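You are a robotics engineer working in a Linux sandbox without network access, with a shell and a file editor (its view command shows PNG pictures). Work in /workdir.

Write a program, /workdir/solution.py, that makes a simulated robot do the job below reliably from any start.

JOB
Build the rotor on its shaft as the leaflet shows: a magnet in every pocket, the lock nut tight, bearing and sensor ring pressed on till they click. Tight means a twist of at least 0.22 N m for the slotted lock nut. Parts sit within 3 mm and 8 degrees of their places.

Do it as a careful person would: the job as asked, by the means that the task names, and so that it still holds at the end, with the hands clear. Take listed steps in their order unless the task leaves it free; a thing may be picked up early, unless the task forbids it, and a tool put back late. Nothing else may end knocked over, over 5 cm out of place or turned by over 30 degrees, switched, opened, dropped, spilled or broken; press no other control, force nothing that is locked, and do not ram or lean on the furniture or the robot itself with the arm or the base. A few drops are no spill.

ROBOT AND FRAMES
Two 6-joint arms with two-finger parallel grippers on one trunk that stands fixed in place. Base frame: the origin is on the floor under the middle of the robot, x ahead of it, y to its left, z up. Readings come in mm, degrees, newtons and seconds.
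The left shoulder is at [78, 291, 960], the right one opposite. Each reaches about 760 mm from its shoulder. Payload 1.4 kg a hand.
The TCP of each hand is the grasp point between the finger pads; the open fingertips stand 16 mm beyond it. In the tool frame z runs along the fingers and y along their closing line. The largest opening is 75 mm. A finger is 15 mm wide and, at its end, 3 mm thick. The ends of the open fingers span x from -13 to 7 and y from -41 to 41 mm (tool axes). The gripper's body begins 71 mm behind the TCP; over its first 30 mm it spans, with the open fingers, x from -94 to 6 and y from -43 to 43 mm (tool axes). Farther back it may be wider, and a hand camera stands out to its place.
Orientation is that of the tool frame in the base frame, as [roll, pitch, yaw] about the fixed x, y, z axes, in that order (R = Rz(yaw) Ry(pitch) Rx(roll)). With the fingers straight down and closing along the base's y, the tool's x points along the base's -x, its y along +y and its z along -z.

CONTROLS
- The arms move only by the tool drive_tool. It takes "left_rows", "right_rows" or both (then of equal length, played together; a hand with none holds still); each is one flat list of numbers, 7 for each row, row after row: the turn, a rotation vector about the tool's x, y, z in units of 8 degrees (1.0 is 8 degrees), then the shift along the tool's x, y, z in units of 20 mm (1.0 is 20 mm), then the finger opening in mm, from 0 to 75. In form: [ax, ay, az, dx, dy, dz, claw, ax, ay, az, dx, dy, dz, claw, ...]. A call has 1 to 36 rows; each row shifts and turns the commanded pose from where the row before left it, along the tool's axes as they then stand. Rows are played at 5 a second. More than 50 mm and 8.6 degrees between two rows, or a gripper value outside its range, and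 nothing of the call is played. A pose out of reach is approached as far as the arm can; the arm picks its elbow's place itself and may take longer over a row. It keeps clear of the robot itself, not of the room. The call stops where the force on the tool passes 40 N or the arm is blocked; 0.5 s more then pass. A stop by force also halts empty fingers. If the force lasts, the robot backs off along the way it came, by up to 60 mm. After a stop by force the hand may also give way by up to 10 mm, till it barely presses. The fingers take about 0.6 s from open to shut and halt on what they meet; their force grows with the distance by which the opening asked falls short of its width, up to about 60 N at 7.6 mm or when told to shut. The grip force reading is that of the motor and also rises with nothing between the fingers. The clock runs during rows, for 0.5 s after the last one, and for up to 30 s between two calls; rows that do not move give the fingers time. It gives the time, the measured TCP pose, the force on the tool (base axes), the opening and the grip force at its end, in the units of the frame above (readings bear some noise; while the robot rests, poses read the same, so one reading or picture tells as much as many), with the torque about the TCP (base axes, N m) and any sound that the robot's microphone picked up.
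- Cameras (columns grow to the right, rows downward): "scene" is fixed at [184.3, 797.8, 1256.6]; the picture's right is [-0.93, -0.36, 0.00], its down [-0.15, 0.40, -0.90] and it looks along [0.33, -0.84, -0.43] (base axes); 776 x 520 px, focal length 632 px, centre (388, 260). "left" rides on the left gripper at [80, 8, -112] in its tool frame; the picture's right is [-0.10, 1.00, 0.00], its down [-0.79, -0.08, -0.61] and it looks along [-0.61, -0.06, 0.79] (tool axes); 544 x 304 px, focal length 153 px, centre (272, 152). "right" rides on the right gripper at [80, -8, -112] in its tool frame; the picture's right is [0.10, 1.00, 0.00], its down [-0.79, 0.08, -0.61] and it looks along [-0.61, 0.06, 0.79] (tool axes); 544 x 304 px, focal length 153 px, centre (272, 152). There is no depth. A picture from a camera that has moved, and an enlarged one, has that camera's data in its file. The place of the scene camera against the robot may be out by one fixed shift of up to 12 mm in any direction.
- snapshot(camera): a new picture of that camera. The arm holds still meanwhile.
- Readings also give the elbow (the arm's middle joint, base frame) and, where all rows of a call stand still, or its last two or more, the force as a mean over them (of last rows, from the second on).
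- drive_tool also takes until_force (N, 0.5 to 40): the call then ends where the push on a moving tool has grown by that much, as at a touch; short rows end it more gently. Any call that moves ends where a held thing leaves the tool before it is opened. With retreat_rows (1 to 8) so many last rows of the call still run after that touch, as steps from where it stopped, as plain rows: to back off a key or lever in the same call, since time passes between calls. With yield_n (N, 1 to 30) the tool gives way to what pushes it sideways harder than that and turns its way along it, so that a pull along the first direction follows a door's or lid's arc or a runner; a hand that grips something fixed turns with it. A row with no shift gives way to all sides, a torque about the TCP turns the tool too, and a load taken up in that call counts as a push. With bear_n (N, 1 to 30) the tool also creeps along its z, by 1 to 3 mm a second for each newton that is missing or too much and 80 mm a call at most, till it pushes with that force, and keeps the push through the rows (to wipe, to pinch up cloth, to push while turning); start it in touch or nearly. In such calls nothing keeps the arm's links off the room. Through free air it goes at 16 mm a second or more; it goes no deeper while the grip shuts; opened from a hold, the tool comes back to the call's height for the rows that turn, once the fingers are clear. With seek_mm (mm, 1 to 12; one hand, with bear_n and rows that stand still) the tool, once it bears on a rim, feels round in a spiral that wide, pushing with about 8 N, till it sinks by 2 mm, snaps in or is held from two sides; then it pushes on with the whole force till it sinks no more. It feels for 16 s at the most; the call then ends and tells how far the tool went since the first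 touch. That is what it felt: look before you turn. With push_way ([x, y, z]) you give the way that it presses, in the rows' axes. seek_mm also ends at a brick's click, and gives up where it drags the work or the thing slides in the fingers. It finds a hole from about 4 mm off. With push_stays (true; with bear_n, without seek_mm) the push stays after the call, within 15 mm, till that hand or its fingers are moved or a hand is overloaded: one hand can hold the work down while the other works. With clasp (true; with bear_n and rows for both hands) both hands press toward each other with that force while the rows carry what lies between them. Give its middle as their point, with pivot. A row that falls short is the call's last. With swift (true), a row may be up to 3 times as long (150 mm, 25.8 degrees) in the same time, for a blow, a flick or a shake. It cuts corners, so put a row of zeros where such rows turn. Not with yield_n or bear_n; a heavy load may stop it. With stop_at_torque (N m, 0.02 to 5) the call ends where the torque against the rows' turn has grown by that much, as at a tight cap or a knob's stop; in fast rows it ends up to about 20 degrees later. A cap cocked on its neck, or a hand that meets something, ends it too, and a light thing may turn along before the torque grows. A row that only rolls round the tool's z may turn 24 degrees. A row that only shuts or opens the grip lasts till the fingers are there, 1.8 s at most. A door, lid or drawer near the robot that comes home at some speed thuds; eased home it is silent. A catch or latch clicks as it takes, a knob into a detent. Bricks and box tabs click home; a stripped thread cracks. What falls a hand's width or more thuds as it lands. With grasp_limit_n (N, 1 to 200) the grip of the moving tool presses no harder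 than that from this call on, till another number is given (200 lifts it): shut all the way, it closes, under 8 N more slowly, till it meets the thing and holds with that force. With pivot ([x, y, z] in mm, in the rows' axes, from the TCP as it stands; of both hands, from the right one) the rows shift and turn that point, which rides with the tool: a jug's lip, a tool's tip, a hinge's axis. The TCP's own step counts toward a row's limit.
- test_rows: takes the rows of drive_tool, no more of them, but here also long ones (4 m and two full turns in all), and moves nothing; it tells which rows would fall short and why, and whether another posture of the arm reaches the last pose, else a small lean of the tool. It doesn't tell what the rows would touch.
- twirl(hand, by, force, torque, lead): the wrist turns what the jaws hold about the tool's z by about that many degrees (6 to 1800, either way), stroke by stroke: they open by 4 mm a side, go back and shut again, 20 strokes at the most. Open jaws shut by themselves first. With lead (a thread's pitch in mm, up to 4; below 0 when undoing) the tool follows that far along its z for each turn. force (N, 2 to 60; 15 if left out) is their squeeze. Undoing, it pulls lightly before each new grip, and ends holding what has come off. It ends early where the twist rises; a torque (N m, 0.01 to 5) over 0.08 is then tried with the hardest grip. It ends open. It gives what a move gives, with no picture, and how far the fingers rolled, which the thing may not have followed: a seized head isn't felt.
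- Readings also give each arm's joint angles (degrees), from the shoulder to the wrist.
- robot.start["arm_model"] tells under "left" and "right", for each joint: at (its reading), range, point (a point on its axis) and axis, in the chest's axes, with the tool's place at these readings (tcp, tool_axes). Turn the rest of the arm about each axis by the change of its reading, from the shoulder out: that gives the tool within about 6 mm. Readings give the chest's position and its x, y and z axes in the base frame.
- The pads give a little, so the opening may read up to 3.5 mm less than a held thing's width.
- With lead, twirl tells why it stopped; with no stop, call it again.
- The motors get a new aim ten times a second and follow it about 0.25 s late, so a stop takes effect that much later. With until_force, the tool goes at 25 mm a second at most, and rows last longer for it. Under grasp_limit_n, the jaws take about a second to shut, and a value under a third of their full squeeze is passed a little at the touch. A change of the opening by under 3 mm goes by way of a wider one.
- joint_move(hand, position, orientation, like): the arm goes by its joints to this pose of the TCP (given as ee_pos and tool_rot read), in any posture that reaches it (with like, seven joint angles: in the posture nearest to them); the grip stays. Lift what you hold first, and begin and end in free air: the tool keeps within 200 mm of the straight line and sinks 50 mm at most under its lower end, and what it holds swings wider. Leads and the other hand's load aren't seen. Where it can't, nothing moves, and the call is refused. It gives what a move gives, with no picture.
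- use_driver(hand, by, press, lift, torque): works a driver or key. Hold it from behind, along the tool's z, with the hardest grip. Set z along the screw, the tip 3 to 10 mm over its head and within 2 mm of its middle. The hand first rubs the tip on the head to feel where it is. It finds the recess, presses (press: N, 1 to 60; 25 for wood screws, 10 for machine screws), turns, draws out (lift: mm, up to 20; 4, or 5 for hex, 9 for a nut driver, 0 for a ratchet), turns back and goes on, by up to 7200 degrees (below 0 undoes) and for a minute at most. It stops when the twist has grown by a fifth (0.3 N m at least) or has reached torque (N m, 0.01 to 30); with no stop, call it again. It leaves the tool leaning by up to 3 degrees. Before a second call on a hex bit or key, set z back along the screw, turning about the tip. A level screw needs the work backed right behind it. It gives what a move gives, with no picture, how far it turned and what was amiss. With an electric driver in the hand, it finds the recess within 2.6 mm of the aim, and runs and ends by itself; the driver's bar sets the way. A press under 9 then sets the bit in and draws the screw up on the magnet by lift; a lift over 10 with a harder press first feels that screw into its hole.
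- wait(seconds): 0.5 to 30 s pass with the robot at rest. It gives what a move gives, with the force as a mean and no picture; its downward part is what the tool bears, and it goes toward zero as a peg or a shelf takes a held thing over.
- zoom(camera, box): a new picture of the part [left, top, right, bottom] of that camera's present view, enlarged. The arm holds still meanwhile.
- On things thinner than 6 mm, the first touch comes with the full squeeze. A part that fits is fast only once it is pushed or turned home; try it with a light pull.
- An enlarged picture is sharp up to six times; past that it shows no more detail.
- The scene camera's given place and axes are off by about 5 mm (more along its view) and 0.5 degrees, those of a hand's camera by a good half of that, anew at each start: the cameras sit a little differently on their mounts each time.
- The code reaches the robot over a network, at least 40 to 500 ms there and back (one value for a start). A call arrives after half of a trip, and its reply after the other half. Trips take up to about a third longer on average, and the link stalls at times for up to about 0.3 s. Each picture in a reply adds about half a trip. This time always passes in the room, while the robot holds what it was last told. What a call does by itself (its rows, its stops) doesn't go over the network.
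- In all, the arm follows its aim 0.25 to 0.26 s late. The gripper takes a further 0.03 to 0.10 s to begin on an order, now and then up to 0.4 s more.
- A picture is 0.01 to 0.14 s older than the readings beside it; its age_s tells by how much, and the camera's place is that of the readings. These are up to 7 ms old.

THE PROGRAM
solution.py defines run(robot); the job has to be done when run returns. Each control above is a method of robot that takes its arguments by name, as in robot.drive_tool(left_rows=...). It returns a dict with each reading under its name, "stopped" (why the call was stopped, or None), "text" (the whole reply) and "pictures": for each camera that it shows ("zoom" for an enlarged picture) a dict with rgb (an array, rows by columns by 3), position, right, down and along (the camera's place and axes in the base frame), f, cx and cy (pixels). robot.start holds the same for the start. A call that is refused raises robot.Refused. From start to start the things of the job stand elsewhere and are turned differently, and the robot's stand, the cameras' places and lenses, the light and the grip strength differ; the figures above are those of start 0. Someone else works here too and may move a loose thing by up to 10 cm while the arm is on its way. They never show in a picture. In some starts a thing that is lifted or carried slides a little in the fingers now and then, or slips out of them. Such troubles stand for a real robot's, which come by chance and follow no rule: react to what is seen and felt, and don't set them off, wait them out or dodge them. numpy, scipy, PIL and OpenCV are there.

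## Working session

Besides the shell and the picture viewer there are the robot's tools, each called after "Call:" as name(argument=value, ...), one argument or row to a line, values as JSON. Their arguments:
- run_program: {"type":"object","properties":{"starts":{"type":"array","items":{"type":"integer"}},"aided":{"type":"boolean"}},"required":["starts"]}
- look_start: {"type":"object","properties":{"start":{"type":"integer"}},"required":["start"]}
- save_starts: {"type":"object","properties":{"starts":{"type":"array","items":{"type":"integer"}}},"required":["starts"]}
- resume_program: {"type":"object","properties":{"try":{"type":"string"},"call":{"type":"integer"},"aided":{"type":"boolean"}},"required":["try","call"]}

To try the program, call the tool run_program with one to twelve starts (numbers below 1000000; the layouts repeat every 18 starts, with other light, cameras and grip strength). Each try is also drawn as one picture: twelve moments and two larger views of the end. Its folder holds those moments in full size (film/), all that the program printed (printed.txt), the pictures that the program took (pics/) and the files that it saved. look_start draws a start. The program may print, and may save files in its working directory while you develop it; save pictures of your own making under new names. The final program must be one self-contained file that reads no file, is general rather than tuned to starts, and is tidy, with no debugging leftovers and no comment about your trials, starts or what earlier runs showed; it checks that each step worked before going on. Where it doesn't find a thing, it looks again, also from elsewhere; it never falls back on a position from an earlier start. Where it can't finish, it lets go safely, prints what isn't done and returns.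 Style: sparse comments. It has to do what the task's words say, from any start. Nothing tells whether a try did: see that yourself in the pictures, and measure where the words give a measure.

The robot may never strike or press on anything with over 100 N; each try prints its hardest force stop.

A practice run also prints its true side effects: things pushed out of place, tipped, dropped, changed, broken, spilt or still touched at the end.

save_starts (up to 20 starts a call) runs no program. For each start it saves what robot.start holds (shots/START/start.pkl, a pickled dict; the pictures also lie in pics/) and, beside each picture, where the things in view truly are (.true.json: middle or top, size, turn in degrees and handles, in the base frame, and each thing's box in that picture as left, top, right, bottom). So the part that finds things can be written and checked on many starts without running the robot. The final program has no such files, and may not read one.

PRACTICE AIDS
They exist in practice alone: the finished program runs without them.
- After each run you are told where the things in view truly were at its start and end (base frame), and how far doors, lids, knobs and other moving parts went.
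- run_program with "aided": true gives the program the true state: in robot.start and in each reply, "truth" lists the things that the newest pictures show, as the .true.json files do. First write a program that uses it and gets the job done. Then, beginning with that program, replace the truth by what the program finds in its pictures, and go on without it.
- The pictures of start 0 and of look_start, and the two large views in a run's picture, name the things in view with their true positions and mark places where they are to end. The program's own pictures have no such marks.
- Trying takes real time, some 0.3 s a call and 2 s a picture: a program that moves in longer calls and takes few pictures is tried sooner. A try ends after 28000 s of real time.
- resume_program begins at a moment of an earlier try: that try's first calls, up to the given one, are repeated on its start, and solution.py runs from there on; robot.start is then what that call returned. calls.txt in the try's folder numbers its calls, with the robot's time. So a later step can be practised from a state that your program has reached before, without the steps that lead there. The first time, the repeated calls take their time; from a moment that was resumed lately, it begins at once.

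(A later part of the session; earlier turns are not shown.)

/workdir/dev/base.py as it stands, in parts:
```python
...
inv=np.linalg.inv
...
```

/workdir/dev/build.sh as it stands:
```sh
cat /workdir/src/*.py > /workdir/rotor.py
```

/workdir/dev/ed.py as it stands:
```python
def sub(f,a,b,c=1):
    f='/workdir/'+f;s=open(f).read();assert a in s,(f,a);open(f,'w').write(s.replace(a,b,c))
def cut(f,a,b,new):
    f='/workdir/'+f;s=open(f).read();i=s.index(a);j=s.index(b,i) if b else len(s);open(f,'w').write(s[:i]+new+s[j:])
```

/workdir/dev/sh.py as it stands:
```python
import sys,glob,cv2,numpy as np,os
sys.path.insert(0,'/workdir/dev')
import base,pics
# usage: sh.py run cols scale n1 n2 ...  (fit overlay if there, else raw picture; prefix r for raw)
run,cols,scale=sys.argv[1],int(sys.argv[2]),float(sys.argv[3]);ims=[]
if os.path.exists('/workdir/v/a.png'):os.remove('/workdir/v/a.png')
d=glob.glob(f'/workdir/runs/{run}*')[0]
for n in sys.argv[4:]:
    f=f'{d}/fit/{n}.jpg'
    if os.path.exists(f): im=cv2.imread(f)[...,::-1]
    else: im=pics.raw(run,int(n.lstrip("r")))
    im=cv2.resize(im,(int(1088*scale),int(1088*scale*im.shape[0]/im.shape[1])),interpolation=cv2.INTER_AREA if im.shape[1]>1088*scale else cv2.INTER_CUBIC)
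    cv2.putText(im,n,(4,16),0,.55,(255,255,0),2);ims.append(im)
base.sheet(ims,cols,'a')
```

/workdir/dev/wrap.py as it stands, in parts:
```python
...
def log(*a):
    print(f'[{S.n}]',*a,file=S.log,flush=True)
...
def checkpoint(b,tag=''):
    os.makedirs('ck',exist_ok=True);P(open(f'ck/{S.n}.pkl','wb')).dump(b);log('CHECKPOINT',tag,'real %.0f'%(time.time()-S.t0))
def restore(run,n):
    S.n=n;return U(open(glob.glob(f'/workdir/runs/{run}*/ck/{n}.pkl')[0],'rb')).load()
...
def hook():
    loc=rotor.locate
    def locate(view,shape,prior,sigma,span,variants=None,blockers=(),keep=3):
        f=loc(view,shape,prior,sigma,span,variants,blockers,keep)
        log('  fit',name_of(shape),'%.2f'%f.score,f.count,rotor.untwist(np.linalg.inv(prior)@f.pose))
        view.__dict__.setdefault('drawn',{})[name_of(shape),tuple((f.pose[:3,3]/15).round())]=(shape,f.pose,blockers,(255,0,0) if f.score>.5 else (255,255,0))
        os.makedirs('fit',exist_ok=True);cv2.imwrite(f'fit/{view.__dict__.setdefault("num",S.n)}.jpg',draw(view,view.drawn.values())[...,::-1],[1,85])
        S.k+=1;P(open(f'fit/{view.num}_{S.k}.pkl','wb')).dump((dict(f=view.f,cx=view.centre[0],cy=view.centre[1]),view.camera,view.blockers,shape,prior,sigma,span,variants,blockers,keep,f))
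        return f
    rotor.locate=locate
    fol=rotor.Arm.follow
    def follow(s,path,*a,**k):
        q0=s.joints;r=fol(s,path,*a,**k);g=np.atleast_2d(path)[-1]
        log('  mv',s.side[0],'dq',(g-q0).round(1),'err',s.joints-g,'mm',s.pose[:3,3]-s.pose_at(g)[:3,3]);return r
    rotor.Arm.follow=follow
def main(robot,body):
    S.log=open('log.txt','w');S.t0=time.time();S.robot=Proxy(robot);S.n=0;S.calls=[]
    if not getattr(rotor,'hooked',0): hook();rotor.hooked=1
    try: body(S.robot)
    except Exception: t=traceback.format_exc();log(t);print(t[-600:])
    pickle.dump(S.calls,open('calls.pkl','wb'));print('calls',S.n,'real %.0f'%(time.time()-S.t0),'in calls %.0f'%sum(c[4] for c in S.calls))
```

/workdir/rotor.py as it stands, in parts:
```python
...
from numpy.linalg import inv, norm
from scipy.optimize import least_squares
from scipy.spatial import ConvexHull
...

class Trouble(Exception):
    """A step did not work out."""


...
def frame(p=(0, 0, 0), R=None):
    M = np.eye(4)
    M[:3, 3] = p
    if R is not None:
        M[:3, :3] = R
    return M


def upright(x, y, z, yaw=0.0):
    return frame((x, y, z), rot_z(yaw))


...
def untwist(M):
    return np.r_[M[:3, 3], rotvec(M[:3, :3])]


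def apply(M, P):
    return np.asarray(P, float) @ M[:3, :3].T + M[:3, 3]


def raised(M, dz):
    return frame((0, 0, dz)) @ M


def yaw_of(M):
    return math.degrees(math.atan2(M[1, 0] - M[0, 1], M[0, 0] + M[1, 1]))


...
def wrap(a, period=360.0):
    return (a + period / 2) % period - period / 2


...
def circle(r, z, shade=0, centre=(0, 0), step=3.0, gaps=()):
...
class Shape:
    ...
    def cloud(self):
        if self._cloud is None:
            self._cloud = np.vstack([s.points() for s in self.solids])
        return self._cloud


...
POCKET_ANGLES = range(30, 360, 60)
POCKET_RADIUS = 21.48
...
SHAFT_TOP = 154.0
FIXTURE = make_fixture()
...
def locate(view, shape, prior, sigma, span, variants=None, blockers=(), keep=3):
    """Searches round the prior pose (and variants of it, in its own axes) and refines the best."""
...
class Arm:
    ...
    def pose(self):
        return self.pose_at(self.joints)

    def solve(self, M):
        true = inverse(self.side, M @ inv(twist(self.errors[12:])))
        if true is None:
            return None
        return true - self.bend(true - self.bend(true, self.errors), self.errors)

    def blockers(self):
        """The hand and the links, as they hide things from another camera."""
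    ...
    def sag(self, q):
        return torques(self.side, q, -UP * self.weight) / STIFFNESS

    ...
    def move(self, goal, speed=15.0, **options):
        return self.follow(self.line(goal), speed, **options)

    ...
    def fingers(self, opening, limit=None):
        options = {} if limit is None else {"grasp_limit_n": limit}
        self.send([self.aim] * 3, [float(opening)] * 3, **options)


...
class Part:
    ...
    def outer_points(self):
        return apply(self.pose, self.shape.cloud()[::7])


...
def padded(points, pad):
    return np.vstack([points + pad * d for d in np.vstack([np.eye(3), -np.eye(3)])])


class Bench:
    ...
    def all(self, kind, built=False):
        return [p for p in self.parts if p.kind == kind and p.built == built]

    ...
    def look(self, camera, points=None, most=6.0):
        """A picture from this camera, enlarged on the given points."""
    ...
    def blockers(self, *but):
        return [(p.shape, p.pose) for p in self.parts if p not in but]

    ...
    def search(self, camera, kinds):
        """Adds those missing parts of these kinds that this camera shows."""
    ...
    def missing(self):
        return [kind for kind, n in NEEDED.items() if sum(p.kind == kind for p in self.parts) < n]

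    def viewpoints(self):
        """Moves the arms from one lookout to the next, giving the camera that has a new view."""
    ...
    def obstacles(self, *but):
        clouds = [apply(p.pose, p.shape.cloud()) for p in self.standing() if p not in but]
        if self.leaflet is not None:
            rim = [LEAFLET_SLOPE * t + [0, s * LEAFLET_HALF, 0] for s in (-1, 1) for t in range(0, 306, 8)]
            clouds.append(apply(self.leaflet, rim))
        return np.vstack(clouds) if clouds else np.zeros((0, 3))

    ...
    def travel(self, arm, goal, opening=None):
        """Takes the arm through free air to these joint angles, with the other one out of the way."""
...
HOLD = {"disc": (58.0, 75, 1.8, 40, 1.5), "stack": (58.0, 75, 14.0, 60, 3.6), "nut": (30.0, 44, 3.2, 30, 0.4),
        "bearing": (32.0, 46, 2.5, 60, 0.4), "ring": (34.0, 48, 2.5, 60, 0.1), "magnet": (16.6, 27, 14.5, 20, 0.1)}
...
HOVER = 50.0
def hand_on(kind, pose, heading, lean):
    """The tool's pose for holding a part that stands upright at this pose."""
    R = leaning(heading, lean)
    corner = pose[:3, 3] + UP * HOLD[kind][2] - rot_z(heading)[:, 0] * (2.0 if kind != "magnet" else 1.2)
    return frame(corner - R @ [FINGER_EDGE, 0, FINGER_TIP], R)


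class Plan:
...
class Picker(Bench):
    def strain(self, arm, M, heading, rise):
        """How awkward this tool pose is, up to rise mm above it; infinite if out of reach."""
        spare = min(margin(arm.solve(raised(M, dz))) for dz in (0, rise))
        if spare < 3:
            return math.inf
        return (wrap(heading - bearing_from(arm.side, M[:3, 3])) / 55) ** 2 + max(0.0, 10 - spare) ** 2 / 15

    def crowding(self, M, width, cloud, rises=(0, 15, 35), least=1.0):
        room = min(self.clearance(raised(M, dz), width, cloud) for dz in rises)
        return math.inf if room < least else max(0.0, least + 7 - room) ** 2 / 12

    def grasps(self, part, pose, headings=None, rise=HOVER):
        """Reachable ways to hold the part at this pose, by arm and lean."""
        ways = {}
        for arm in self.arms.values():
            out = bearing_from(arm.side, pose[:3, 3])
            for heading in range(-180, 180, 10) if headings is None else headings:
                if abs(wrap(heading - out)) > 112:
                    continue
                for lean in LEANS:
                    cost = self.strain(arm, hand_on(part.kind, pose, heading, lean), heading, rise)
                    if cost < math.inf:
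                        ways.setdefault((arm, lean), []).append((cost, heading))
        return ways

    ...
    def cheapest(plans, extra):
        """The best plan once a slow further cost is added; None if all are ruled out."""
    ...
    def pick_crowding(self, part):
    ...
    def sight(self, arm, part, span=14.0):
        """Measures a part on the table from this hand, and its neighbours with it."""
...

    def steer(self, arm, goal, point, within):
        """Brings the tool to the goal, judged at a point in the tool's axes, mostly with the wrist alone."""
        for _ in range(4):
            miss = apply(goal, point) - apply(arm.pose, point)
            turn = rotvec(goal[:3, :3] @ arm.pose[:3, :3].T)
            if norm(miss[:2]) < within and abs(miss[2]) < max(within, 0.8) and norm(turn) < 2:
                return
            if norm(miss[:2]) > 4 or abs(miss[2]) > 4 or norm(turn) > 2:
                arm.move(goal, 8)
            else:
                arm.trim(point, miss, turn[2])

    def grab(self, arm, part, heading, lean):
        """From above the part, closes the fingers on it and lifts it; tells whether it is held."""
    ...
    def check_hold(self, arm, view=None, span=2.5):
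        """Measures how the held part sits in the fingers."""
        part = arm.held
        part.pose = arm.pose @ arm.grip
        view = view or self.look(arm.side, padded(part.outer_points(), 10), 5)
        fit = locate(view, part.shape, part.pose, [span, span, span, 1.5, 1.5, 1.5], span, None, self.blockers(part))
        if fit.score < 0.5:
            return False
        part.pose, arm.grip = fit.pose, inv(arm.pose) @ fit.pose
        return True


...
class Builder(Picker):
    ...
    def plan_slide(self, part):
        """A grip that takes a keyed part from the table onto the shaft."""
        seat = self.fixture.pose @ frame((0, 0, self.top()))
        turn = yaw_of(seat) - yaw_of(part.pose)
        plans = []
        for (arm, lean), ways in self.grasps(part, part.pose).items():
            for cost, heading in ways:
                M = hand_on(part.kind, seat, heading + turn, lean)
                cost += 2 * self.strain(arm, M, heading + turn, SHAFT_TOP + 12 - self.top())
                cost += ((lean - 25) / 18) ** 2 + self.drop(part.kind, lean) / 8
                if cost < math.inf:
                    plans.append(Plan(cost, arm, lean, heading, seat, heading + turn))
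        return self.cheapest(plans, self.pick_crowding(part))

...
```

```bash
cd /workdir && d=$(ls -d runs/* | tail -1); echo $d; cat $d/log.txt | cut -c1-170; head -2 $d/calls.txt; tail -2 $d/calls.txt
```

```text
runs/012_start0
[105]   fit disc 0.82 103 [-0.18 -0.33 -0.69 -0.32  0.23 -0.06]
[105]   fit fixture 0.79 249 [ 0.83  0.21  1.55 -0.12  0.04 -0.09]
[105] REL [ -0.55  -0.73 118.05   0.04   0.11   0.59] [0.2, 1.3, -0.2] [-0.5   0.92  0.27 -2.24  0.38  0.67]
[106]   mv l dq [ 0.2  1.6  0.8 -2.3 -0.6 -0.5] err [ 0.06 -0.04  0.17 -0.3  -0.19 -0.26] mm [0.14 0.08 0.05]
[107]   fit disc 0.80 84 [-0.1  -0.16 -0.   -0.01  0.    0.1 ]
[107]   fit fixture 0.83 236 [ 0.39  0.09  0.26 -0.04  0.13  0.43]
[107] REL [  0.14   0.3  108.38   0.14  -0.14  -0.67] [-0.1, -1.2, 0.6] [ 0.29  0.82  0.55 -1.84 -0.77 -0.63]
[108]   mv l dq [-0.2  2.4  1.7 -4.   0.7  0.6] err [ 0.05 -0.23  0.06 -0.33 -0.11  0.07] mm [ 1.07 -0.42  2.21]
[109]   fit disc 0.83 77 [-0.2  -0.11  0.03 -0.05  0.11 -0.  ]
[109]   fit fixture 0.85 247 [ 0.75  0.23  0.51 -0.26  0.12 -0.03]
[109] REL [ 0.01  0.62 92.09  0.57 -0.18  0.48] [0.9, 0.2, 1.1] [-0.4   1.02  0.63 -1.72  0.76  0.74]
[110]   mv l dq [ 0.1  3.4  1.  -3.7 -0.5 -0.4] err [ 0.14 -0.2   0.03 -0.01 -0.42 -0.48] mm [0.4  0.1  1.56]
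[111]   fit disc 0.86 78 [ 0.13  0.1   0.    0.08 -0.04 -0.  ]
[111]   fit fixture 0.86 231 [ 0.94  0.43  0.56 -0.29  0.05  0.22]
[111] REL [ 0.03  0.32 71.56  0.4  -0.05 -0.74] [0.7, -1.8, -0.3] [ 0.19  1.06  0.65 -1.93 -0.49 -0.33]
[112]   mv l dq [-0.2  2.6  0.8 -3.2  0.6  0.7] err [ 0.03 -0.32 -0.02  0.   -0.15  0.13] mm [ 0.69 -0.53  2.59]
[113]   fit disc 0.84 77 [-0.06 -0.01 -0.01 -0.06 -0.02 -0.  ]
[113]   fit fixture 0.85 226 [ 1.18  0.61  0.72 -0.25  0.15  0.  ]
[113] REL [ 0.25  0.6  57.5   0.11 -0.42  0.23] [-0.2, -0.3, 0.7] [-0.4   1.24  0.71 -1.94  0.82  0.66]
[113] CHECKPOINT  real 16
1 1.5 s joint_move
2 2.9 s wait
114 162.3 s drive_tool
115 162.4 s zoom
```

```bash
cd /workdir
cat > src/h_build.py <<'EOF'
# ---------------------------------------------------------------- building

COLLAR = 50.5
SHOULDERS = [(SHAFT_TOP, 3.5), (142.0, 2.4), (131.0, 1.2), (116.0, 0.55)]  # height, and play of a bore over it


class Builder(Picker):

    def top(self):
        """Height above the table at which the next part will sit."""
        return COLLAR + sum(p.shape.height for p in self.parts if p.built and p.kind in ("disc", "stack"))

    def plan_slide(self, part):
        """A grip that takes a keyed part from the table onto the shaft."""
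        seat = self.fixture.pose @ frame((0, 0, self.top()))
        turn = yaw_of(seat) - yaw_of(part.pose)
        plans = []
        for (arm, lean), ways in self.grasps(part, part.pose).items():
            for cost, heading in ways:
                M = hand_on(part.kind, seat, heading + turn, lean)
                cost += 2 * self.strain(arm, M, heading + turn, SHAFT_TOP + 16 - self.top())
                cost += ((lean - 25) / 14) ** 2 + (self.drop(part.kind, lean) / 12) ** 2
                if cost < math.inf:
                    plans.append(Plan(cost, arm, lean, heading, seat, heading + turn))
        return self.cheapest(plans, self.pick_crowding(part))

    def drop(self, kind, lean):
        """How far above its seat a part must be let go for the hand to clear the shaft's end."""
        room = 72 / math.cos(math.radians(lean)) + HOLD[kind][2] - 3
        return max(0.0, SHAFT_TOP - self.top() - room)

    def see_shaft(self, arm):
        """The fixture's pose as this hand sees it now, with the held part measured in the same picture."""
        arm.held.pose = arm.pose @ arm.grip
        base = apply(self.fixture.pose, circle(48, 14, step=20)[:, :3])
        view = self.look(arm.side, padded(np.vstack([base, arm.held.outer_points()]), 5))
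        if not self.check_hold(arm, view, 6):
            raise Trouble("lost sight of held")
        fit = locate(view, FIXTURE, self.fixture.pose, [3, 3, 2, 0.4, 0.4, 0.5], 6, None, self.blockers(self.fixture))
        return fit.pose

    def slide_on(self, arm, lean):
        part = arm.held
        self.travel(arm, arm.solve(self.fixture.pose @ frame((0, 0, SHAFT_TOP + 16)) @ inv(arm.grip)))
        twists = iter([0, -4, 4, -8, 8, -12, 12])
        for _ in range(30):
            F = self.see_shaft(arm)
            at = inv(F) @ part.pose
            height, off = at[2, 3], norm(at[:2, 3])
            if height < 109:
                break
            stops = [z for z, play in SHOULDERS if z < height + 1 and off + 0.05 * (height - z) > play]
            if stops:
                self.steer(arm, F @ frame((0, 0, stops[0] + 2.5)) @ inv(arm.grip), arm.grip[:3, 3], 0.3)
            else:
                arm.move(F @ upright(0, 0, 103, next(twists)) @ inv(arm.grip), 4)
        arm.move(F @ upright(0, 0, self.top() + self.drop(part.kind, lean), yaw_of(at)) @ inv(arm.grip), 8)
        self.let_go(arm, 75)
        part.pose, part.built = self.fixture.pose @ frame((0, 0, self.top())), True
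        arm.move(raised(arm.pose, 25))
        view = self.look(arm.side, padded(part.outer_points(), 10))
        locate(view, part.shape, part.pose, [2, 2, 2, 0.4, 0.4, 2], 6, None, self.blockers(part))

    def let_go(self, arm, opening):
        arm.held.pose = arm.pose @ arm.grip
        arm.aim = arm.aim + arm.sag(arm.q) * 0
        arm.held, arm.weight = None, 0.0
        arm.fingers(opening)

    def pocket(self, k, level):
        return self.fixture.pose @ upright(0, 0, level, POCKET_ANGLES[k]) @ frame((POCKET_RADIUS, 0, 0))

    def magnet_ways(self, pose, cloud, width, rise, least):
        """The cheapest heading, for each arm and lean, with the fingers across the width of a magnet at this pose."""
        best = {}
        for key, ways in self.grasps("magnet", pose, [yaw_of(pose), yaw_of(pose) + 180], rise).items():
            for cost, heading in ways:
                cost += self.crowding(hand_on("magnet", pose, heading, key[1]), width, cloud, (0, 12), least)
                if cost < best.get(key, (math.inf,))[0]:
                    best[key] = cost, heading
        return best

    def plan_magnets(self, magnets, pockets):
        """Pairs magnets with pockets; gives (magnet, pocket, plan) for each pair that can be done directly."""
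        picks = [self.magnet_ways(m.pose, self.obstacles(m), HOLD["magnet"][1], HOVER, 1) for m in magnets]
        shaft = apply(self.fixture.pose, FIXTURE.cloud())
        puts = [self.magnet_ways(self.pocket(k, level - 9), shaft, 16.6, 25, -0.6) for k, level in pockets]
        plans = {}
        for (i, pick), (j, put) in itertools.product(enumerate(picks), enumerate(puts)):
            options = [Plan(pick[key][0] + 2 * put[key][0] + ((key[1] - 22) / 14) ** 2, *key, pick[key][1],
                            goal_heading=put[key][1]) for key in pick if key in put]
            if options:
                plans[i, j] = min(options, key=lambda p: p.cost)
        costs = [[plans[i, j].cost if (i, j) in plans else 1e3 for j in range(len(puts))] for i in range(len(picks))]
        return [(magnets[i], pockets[j], plans.get((i, j))) for i, j in zip(*linear_sum_assignment(costs))]


EOF
python3 - <<'EOF'
import sys;sys.path.insert(0,'/workdir/dev')
from ed import *
sub('src/a_geom.py','import least_squares','import least_squares, linear_sum_assignment')
sub('src/g_pick.py','def grasps(self, part, pose,','def grasps(self, kind, pose,')
sub('src/g_pick.py','hand_on(part.kind, pose, heading, lean), heading, rise)','hand_on(kind, pose, heading, lean), heading, rise)')
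sub('src/h_build.py','self.grasps(part, part.pose)','self.grasps(part.kind, part.pose)')
sub('src/g_pick.py','''        fit = locate(view, part.shape, part.pose, [span, span, span, 1.5, 1.5, 1.5], span, None, self.blockers(part))''','''        sigma = [span, span, span, 1.5, 1.5, 0.1 if part.kind == "disc" else 1.5]
        fit = locate(view, part.shape, part.pose, sigma, span, None, self.blockers(part))''')
EOF
sh dev/build.sh
cat > solution.py <<'EOF'
import sys;sys.path.insert(0,'/workdir/dev')
from wrap import *
from rotor import *
def body(robot):
    b=restore('012',113);arm=b.arms['left'];part=arm.held
    b.let_go(arm,75);part.pose,part.built=b.fixture.pose@frame((0,0,b.top())),True
    arm.move(raised(arm.pose,25))
    plans=[(b.plan_slide(p),p) for p in b.all('stack')];log([(x[0].cost,x[0].arm.side,x[0].lean,x[0].heading,x[0].goal_heading) for x in plans if x[0]])
    plan,part=min([x for x in plans if x[0]],key=lambda x:x[0].cost);arm=plan.arm
    b.travel(arm,arm.solve(raised(hand_on('stack',part.pose,plan.heading,plan.lean),HOVER)),75)
    log(b.sight(arm,part))
    log(b.grab(arm,part,plan.heading,plan.lean),arm.width,untwist(arm.grip))
    checkpoint(b)
    b.slide_on(arm,plan.lean)
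    checkpoint(b)
    t=time.time()
    P=b.plan_magnets(b.all('magnet'),[(k,b.top()+z) for z in(0,26) for k in range(6)]);log(time.time()-t)
    for m,p,plan in P: log(m.spot,p,plan and (round(plan.cost,1),plan.arm.side,plan.lean,round(plan.heading),round(plan.goal_heading)))
def run(robot): main(robot,body)
EOF
cat > dev/last.sh <<'EOF'
d=$(ls -d /workdir/runs/* | tail -1); echo $d; cat $d/log.txt | cut -c1-${1:-150}
EOF
```

```text
(no output)
```

Call:
resume_program(
  try="012_start0",
  call=113,
)

```text
start 0: the program ran to its end; ended at 177 s after 7 calls; force stops 0; side effects: none; picture: runs/013_start0/film.png
truly, at the start (base frame, mm): balance disc middle [587.0, 90.0, 744.0], turned -92.0 degrees; lamination stack middle [512.0, 292.0, 753.0], turned 83.0 degrees; magnet blank middle [313.0, 284.0, 756.0], turned -18.0 degrees; magnet blank middle [299.0, 238.0, 756.0], turned -18.0 degrees; magnet blank middle [284.0, 192.0, 756.0], turned -18.0 degrees; magnet blank middle [359.0, 269.0, 756.0], turned -18.0 degrees; magnet blank middle [344.0, 224.0, 756.0], turned -18.0 degrees; magnet blank middle [330.0, 178.0, 756.0], turned -18.0 degrees; lamination stack middle [427.0, -228.0, 753.0], turned -92.0 degrees; magnet blank middle [412.0, -28.0, 756.0], turned 7.0 degrees; magnet blank middle [418.0, -75.0, 756.0], turned 7.0 degrees; magnet blank middle [424.0, -123.0, 756.0], turned 7.0 degrees; magnet blank middle [460.0, -22.0, 756.0], turned 7.0 degrees; magnet blank middle [465.0, -69.0, 756.0], turned 7.0 degrees; magnet blank middle [471.0, -117.0, 756.0], turned 7.0 degrees; balance disc middle [301.0, -160.0, 744.0], turned 87.0 degrees
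truly, at the end (base frame, mm): balance disc middle [480.0, 100.0, 795.0], turned -86.0 degrees; lamination stack middle [512.0, 292.0, 753.0], turned 83.0 degrees; magnet blank middle [313.0, 284.0, 756.0], turned -18.0 degrees; magnet blank middle [299.0, 238.0, 756.0], turned -18.0 degrees; magnet blank middle [284.0, 192.0, 756.0], turned -18.0 degrees; magnet blank middle [359.0, 269.0, 756.0], turned -18.0 degrees; magnet blank middle [344.0, 224.0, 756.0], turned -18.0 degrees; magnet blank middle [330.0, 178.0, 756.0], turned -18.0 degrees; lamination stack middle [451.0, -295.0, 753.0], turned -110.0 degrees; magnet blank middle [412.0, -28.0, 756.0], turned 7.0 degrees; magnet blank middle [418.0, -75.0, 756.0], turned 7.0 degrees; magnet blank middle [424.0, -123.0, 756.0], turned 7.0 degrees; magnet blank middle [460.0, -22.0, 756.0], turned 7.0 degrees; magnet blank middle [465.0, -69.0, 756.0], turned 7.0 degrees; magnet blank middle [471.0, -117.0, 756.0], turned 7.0 degrees; balance disc middle [301.0, -160.0, 744.0], turned 87.0 degrees
Traceback (most recent call last):
  File "/workdir/dev/wrap.py", line 60, in main
    try: body(S.robot)
         ~~~~^^^^^^^^^
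  File "solution.py", line 12, in body
    log(b.grab(arm,part,plan.heading,plan.lean),arm.width,untwist(arm.grip))
                                                          ~~~~~~~^^^^^^^^^^
  File "/workdir/rotor.py", line 65, in untwist
    return np.r_[M[:3, 3], rotvec(M[:3, :3])]
                 ~^^^^^^^
TypeError: 'NoneType' object is not subscriptable

calls 120 real 15 in calls 14
```

```bash
sh /workdir/dev/last.sh
```

```text
/workdir/runs/013_start0
[115]   mv l dq [-0.  -3.9 -1.6  5.5  0.   0. ] err [ 0.    0.27  0.15  0.01  0.14 -0.  ] mm [-1.14  0.87 -2.89]
[115] [(5.020724855206832, 'left', 30, 100, -72.48452451103333), (0.7312401829108937, 'right', 35, 30, 31.799394299658758)]
[116]   mv l dq [ 56.8 -35.  -21.3  86.2  14.9  21.1] err [-0.2  -0.71 -0.09  0.44  0.27  0.22] mm [-2.05 -1.71  2.81]
[117]   mv r dq [ 41.8  27.5  30.8 -73.2  13.7  18.7] err [-0.2   0.22  0.24  0.43 -0.13  0.16] mm [-3.38 -2.23 -3.16]
[118]   fit stack 0.07 292 [-27.5    4.67   0.91   0.09  -0.17  97.26]
[118] False
[119]   mv r dq [ 0.2  5.7  2.1 -8.6  0.1 -0.2] err [ 0.25 -0.06 -0.17  0.72 -0.13 -0.  ] mm [-1.59  0.99 -0.08]
[120]   fit stack 0.02 292 [ -6.59  -0.71   1.72   0.38  -0.17 179.73]
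[120] Traceback (most recent call last):
  File "/workdir/dev/wrap.py", line 60, in main
    try: body(S.robot)
         ~~~~^^^^^^^^^
  File "solution.py", line 12, in body
    log(b.grab(arm,part,plan.heading,plan.lean),arm.width,untwist(arm.grip))
                                                          ~~~~~~~^^^^^^^^^^
  File "/workdir/rotor.py", line 65, in untwist
    return np.r_[M[:3, 3], rotvec(M[:3, :3])]
                 ~^^^^^^^
TypeError: 'NoneType' object is not subscriptable
```

```bash
cd /workdir && python3 - <<'EOF'
import sys;sys.path.insert(0,'/workdir/dev')
from ed import *
sub('src/g_pick.py','''    def steer(self''','''    def find_again(self, part, arm):
        """Searches for a part that is not where it was, first from where the hand is."""
        self.parts.remove(part)
        for camera in itertools.chain([arm.side], self.viewpoints()):
            self.search(camera, [part.kind])
            if part.kind not in self.missing():
                part.pose = self.parts.pop().pose
                break
        else:
            raise Trouble(f"a {part.kind} was not found again")
        self.parts.append(part)

    def fetch(self, part, make_plan):
        """Picks up a part by a plan that is made anew whenever the part turns out to lie elsewhere."""
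        for _ in range(6):
            plan = make_plan(part)
            arm, planned = plan.arm, part.pose
            self.travel(arm, arm.solve(raised(hand_on(part.kind, planned, plan.heading, plan.lean), HOVER)),
                        HOLD[part.kind][1])
            if not self.sight(arm, part):
                self.find_again(part, arm)
                continue
            turn = wrap(yaw_of(part.pose) - yaw_of(planned)) if part.shape.symmetry == 360 else 0
            if abs(turn) < 6 and norm(part.spot - planned[:2, 3]) < 10:
                if self.grab(arm, part, plan.heading + turn, plan.lean):
                    return plan
        raise Trouble(f"a {part.kind} could not be picked up")

    def steer(self''')
EOF
sh dev/build.sh
cat > solution.py <<'EOF'
import sys;sys.path.insert(0,'/workdir/dev')
from wrap import *
from rotor import *
def body(robot):
    b=restore('012',113);arm=b.arms['left'];part=arm.held
    b.let_go(arm,75);part.pose,part.built=b.fixture.pose@frame((0,0,b.top())),True
    arm.move(raised(arm.pose,25))
    plans=[(b.plan_slide(p),p) for p in b.all('stack')];log([(x[0].cost,x[0].arm.side,x[0].lean,x[0].heading,x[0].goal_heading) for x in plans if x[0]])
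    plan,part=min([x for x in plans if x[0]],key=lambda x:x[0].cost)
    plan=b.fetch(part,b.plan_slide);arm=plan.arm;log(plan.lean,arm.width,untwist(arm.grip))
    checkpoint(b)
    b.slide_on(arm,plan.lean)
    checkpoint(b)
    t=time.time()
    P=b.plan_magnets(b.all('magnet'),[(k,b.top()+z) for z in(0,26) for k in range(6)]);log(time.time()-t)
    for m,p,plan in P: log(m.spot,p,plan and (round(plan.cost,1),plan.arm.side,plan.lean,round(plan.heading),round(plan.goal_heading)))
def run(robot): main(robot,body)
EOF
python3 - <<'EOF'
import sys;sys.path.insert(0,'/workdir/dev')
from ed import *
sub('src/h_build.py','''        arm.aim = arm.aim + arm.sag(arm.q) * 0
''','')
sub('src/h_build.py','''            height, off = at[2, 3], norm(at[:2, 3])
''','''            height, off = at[2, 3], norm(at[:2, 3])
            note("at", untwist(at))
''')
sub('src/a_geom.py','''class Trouble''','''def note(*a):
    pass


class Trouble''')
sub('dev/wrap.py','''    rotor.locate=locate
''','''    rotor.locate=locate;rotor.note=log
''')
EOF
sh dev/build.sh
```

```text
(no output)
```

Call:
resume_program(
  try="012_start0",
  call=113,
)

```text
start 0: the program ran to its end; ended at 229 s after 44 calls; force stops 0; side effects: none; picture: runs/014_start0/film.png
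truly, at the start (base frame, mm): balance disc middle [587.0, 90.0, 744.0], turned -92.0 degrees; lamination stack middle [512.0, 292.0, 753.0], turned 83.0 degrees; magnet blank middle [313.0, 284.0, 756.0], turned -18.0 degrees; magnet blank middle [299.0, 238.0, 756.0], turned -18.0 degrees; magnet blank middle [284.0, 192.0, 756.0], turned -18.0 degrees; magnet blank middle [359.0, 269.0, 756.0], turned -18.0 degrees; magnet blank middle [344.0, 224.0, 756.0], turned -18.0 degrees; magnet blank middle [330.0, 178.0, 756.0], turned -18.0 degrees; lamination stack middle [427.0, -228.0, 753.0], turned -92.0 degrees; magnet blank middle [412.0, -28.0, 756.0], turned 7.0 degrees; magnet blank middle [418.0, -75.0, 756.0], turned 7.0 degrees; magnet blank middle [424.0, -123.0, 756.0], turned 7.0 degrees; magnet blank middle [460.0, -22.0, 756.0], turned 7.0 degrees; magnet blank middle [465.0, -69.0, 756.0], turned 7.0 degrees; magnet blank middle [471.0, -117.0, 756.0], turned 7.0 degrees; balance disc middle [301.0, -160.0, 744.0], turned 87.0 degrees
truly, at the end (base frame, mm): balance disc middle [480.0, 100.0, 795.0], turned -86.0 degrees; lamination stack middle [512.0, 292.0, 753.0], turned 83.0 degrees; magnet blank middle [313.0, 284.0, 756.0], turned -18.0 degrees; magnet blank middle [299.0, 238.0, 756.0], turned -18.0 degrees; magnet blank middle [284.0, 192.0, 756.0], turned -18.0 degrees; magnet blank middle [359.0, 269.0, 756.0], turned -18.0 degrees; magnet blank middle [344.0, 224.0, 756.0], turned -18.0 degrees; magnet blank middle [330.0, 178.0, 756.0], turned -18.0 degrees; lamination stack middle [480.0, 100.0, 812.0], turned -90.0 degrees; magnet blank middle [412.0, -28.0, 756.0], turned 7.0 degrees; magnet blank middle [418.0, -75.0, 756.0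], turned 7.0 degrees; magnet blank middle [460.0, -22.0, 756.0], turned 7.0 degrees; magnet blank middle [465.0, -69.0, 756.0], turned 7.0 degrees; magnet blank middle [471.0, -117.0, 756.0], turned 7.0 degrees; balance disc middle [301.0, -160.0, 744.0], turned 87.0 degrees; slotted lock nut middle [733.0, -74.0, 745.0], turned 62.0 degrees
calls 157 real 85 in calls 80
```

```bash
sh /workdir/dev/last.sh
```

```text
/workdir/runs/014_start0
[115]   mv l dq [ 0.  -3.9 -1.6  5.5  0.  -0. ] err [-0.    0.23  0.24 -0.05  0.15  0.  ] mm [-1.41  1.02 -2.99]
[115] [(5.020724855206832, 'left', 30, 100, -72.48452451103333), (0.7312401829108937, 'right', 35, 30, 31.799394299658758)]
[116]   mv l dq [ 56.8 -35.  -21.4  86.2  14.9  21.1] err [-0.35 -0.63 -0.24  0.51  0.35  0.17] mm [-1.67 -1.8   3.21]
[117]   mv r dq [ 41.8  27.5  30.8 -73.2  13.7  18.7] err [-0.    0.03  0.17  0.19 -0.3  -0.11] mm [-1.82 -1.03 -1.39]
[118]   fit stack 0.07 292 [-29.71   8.92   0.31   0.08   0.02 -22.76]
[120]   fit stack 0.88 292 [   3.23   -0.33   -1.97   -0.71   -0.33 -109.65]
[121]   mv r dq [-9.9  2.8 -4.1  0.9  0.2  0. ] err [-0.01 -0.3   0.1   0.1   0.08  0.27] mm [-0.27 -0.03  1.27]
[122]   fit stack 0.89 292 [ 0.16  0.52 -2.56 -0.19 -0.82  0.05]
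[123]   mv r dq [-0.1  6.4  2.1 -8.4 -0.  -0.2] err [-0.02  0.39  0.2  -0.36  0.27  0.08] mm [-1.2   0.63 -2.67]
[124]   fit stack 0.90 292 [-0.47  0.31  0.24 -0.12 -0.91  0.23]
[125]   mv r dq [ 0.1  2.6  0.3 -3.1 -0.3 -0.1] err [ 0.03  0.26 -0.05  0.25  0.11 -0.12] mm [-1.51  0.68 -1.79]
[126]   mv r dq [ 0.   0.   0.  -0.4 -0.2  0.1] err [ 0.    0.01  0.03  0.35  0.17 -0.12] mm [-1.61  0.65 -0.65]
[127]   mv r dq [ 0.   0.   0.  -0.4 -0.2  0.1] err [ 0.05 -0.07  0.25 -0.68 -0.24 -0.27] mm [ 0.97 -0.24  0.41]
[129]   mv r dq [-0.2 -6.3 -1.9  8.6  0.4  0.3] err [-0.1   0.49 -0.   -0.31 -0.25  0.04] mm [-0.07 -1.44 -2.7 ]
[130]   fit stack 0.92 274 [-0.48  0.65  0.14 -0.08 -0.86 -0.02]
[130] 35 56.9 [ 13.78  -0.04  28.71 142.96 -68.14 -46.55]
[130] CHECKPOINT  real 29
[131]   mv r dq [ 47.1  27.  -79.4  48.7 -14.9 -23. ] err [ 0.12 -0.85  0.42 -0.29  0.27  0.02] mm [-1.42  1.34  6.13]
[132]   fit stack 0.85 274 [-0.41  0.41 -0.24 -0.03  0.07  0.06]
[132]   fit fixture 0.81 147 [-0.69  0.89  0.78  0.2   0.22 -0.36]
[132] at [ -2.14  -1.11 175.19   0.14   0.5    0.71]
[133]   mv r dq [-0.1 -0.   6.8 -6.3 -0.6 -0.4] err [ 0.07 -0.05  0.47 -0.22  0.01 -0.08] mm [-1.19 -0.11 -2.  ]
[134]   mv r dq [ 0.  -0.2  0.  -0.2 -0.2  0.1] err [-0.01  0.08 -0.12  0.19  0.19 -0.13] mm [-0.6   0.16 -0.38]
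[135]   mv r dq [ 0.   0.   0.  -0.1 -0.2  0.1] err [-0.06  0.03 -0.08  0.1   0.16 -0.14] mm [-0.05 -0.07 -0.  ]
[136]   fit stack 0.88 274 [ 0.12 -0.14  0.07 -0.01 -0.06 -0.05]
[136]   fit fixture 0.90 152 [-0.76  1.02  2.31  0.06 -0.01 -0.54]
[136] at [  0.79  -0.78 142.81   0.12   0.27   0.05]
[137]   mv r dq [ 0.1  0.8  0.6 -1.1 -0.2 -0. ] err [-0.02 -0.72  0.09 -0.17 -0.1  -0.02] mm [0.96 0.31 6.75]
[138]   mv r dq [ 0.   0.7 -0.1  0.2  0.1  0. ] err [ 0.   -0.49 -0.19  0.19  0.27 -0.02] mm [-0.28  0.88  5.51]
[139]   mv r dq [-0.   0.5  0.2 -0.2 -0.3  0. ] err [ 0.03  0.22 -0.09  0.19  0.27 -0.02] mm [-1.19  0.41 -1.91]
[140]   mv r dq [ 0.  -0.2  0.  -0.1 -0.4  0. ] err [ 0.   -0.14  0.32 -0.1  -0.06 -0.04] mm [-0.42 -0.62 -0.4 ]
[141]   fit stack 0.88 275 [ 0.1   0.04 -0.02  0.06 -0.06 -0.11]
[141]   fit fixture 0.89 152 [-1.1   0.05  2.1   0.06  0.1  -0.34]
[141] at [  0.83   0.57 133.28   0.06  -0.32  -0.38]
[142]   mv r dq [-0.   0.1  3.2 -3.5  0.5  0.2] err [ 0.01  0.12 -1.43  1.14 -0.04  0.01] mm [1.09 1.01 5.6 ]
[143]   mv r dq [-0.  -0.1  1.4 -1.1  0.  -0. ] err [-0.07 -0.1  -0.19  0.31  0.02  0.07] mm [ 0.27 -0.72  1.53]
[144]   mv r dq [ 0.   0.2  0.  -0.1  0.2 -0.1] err [ 0.    0.   -0.03  0.14 -0.07  0.12] mm [-0.1  -0.52 -0.11]
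[145]   mv r dq [ 0.   0.   0.  -0.1  0.1 -0.1] err [ 0.    0.    0.04  0.1  -0.07  0.12] mm [-0.2  -0.61 -0.46]
[146]   fit stack 0.88 253 [ 0.05 -0.18  0.07 -0.11 -0.    0.18]
[146]   fit fixture 0.86 186 [-1.03 -0.13  0.24  0.18  0.26 -0.63]
[146] at [  0.35   0.02 120.05  -0.44  -0.28   0.53]
[147]   mv r dq [ 0.   0.2  0.  -0.1 -0.1 -0.6] err [ 0.   -0.09 -0.08 -0.28 -0.    0.15] mm [1.16 0.97 1.89]
[148]   mv r dq [ 0.   0.1  0.   0.4  0.  -0.1] err [-0.01 -0.17  0.28 -0.21 -0.    0.15] mm [ 0.04 -0.31  0.31]
[149]   mv r dq [ 0.   0.   0.  -0.   0.  -0.2] err [-0.05  0.01  0.07  0.02  0.05 -0.07] mm [-0.09 -0.45 -0.55]
[150]   mv r dq [ 0.   0.   0.  -0.1  0.1  0. ] err [-0.08  0.08 -0.11  0.1   0.15 -0.13] mm [ 0.18 -0.19 -0.27]
[151]   fit stack 0.87 252 [-0.12  0.13 -0.05  0.02  0.02 -0.02]
[151]   fit fixture 0.85 192 [-1.36  0.86  0.13  0.64  0.49 -0.5 ]
[151] at [ -0.09   0.16 118.31  -1.31  -0.05  -0.26]
[152]   mv r dq [ 0.3 -0.5  4.9 -5.4 -0.8  0.5] err [-0.13  0.32 -0.8   0.47  0.27 -0.23] mm [1.23 0.76 1.03]
[153]   fit stack 0.88 238 [ 0.1  -0.1   0.03  0.01  0.01 -0.09]
[153]   fit fixture 0.90 197 [-1.67  0.19  2.38 -0.15  0.27 -0.46]
[153] at [ -0.08   0.27 101.79   0.57   0.5   -0.29]
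[154]   mv r dq [ 0.   3.4  3.6 -6.2  0.  -0. ] err [ 0.15 -0.76  0.23  0.07 -0.26  0.04] mm [-0.34  0.63  5.87]
[156]   mv r dq [ 0.  -1.6 -2.9  4.5 -0.  -0. ] err [ 0.    0.78 -0.33  0.36 -0.15 -0.04] mm [-0.5  -1.06 -6.24]
[157]   fit stack 0.85 222 [-2.08  0.17  2.45 -0.19 -0.05 -0.48]
[157] CHECKPOINT  real 84
[157] 0.7697842121124268
[157] [280.57 195.88] (0, 110.5) (np.float64(1.0), 'left', 15, -18, -59)
[157] [295.21 241.59] (1, 110.5) (np.float64(0.7), 'left', 15, -18, 1)
[157] [309.86 287.3 ] (3, 110.5) (np.float64(2.3), 'left', 30, -18, 301)
[157] [326.28 181.23] (0, 84.5) (np.float64(3.4), 'left', 5, -18, -59)
[157] [340.93 226.94] (4, 110.5) (np.float64(1.7), 'left', 35, -18, 1)
[157] [355.57 272.65] (3, 84.5) (np.float64(2.9), 'left', 40, -18, 301)
[157] [ 420.21 -119.24] (2, 110.5) (np.float64(4.0), 'right', 35, 8, 61)
[157] [413.78 -71.68] (5, 110.5) (np.float64(1.7), 'right', 35, 8, 61)
[157] [407.34 -24.11] (1, 84.5) (np.float64(4.8), 'left', 5, 8, 1)
[157] [ 467.78 -112.81] (5, 84.5) (np.float64(2.9), 'right', 40, 8, 61)
[157] [461.34 -65.24] (2, 84.5) (np.float64(7.6), 'right', 35, 8, 61)
[157] [454.91 -17.68] (4, 84.5) (np.float64(3.3), 'left', 40, 8, 1)
```

```bash
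cd /workdir && ls && wc -l src/*.py
```

```text
__pycache__
dev
pics
rotor.py
runs
shots
solution.py
src
start0
v
  153 src/a_geom.py
  235 src/b_shapes.py
  157 src/c_vision.py
   87 src/d_survey.py
  184 src/e_arm.py
  325 src/f_job.py
  157 src/g_pick.py
   97 src/h_build.py
 1395 total
```

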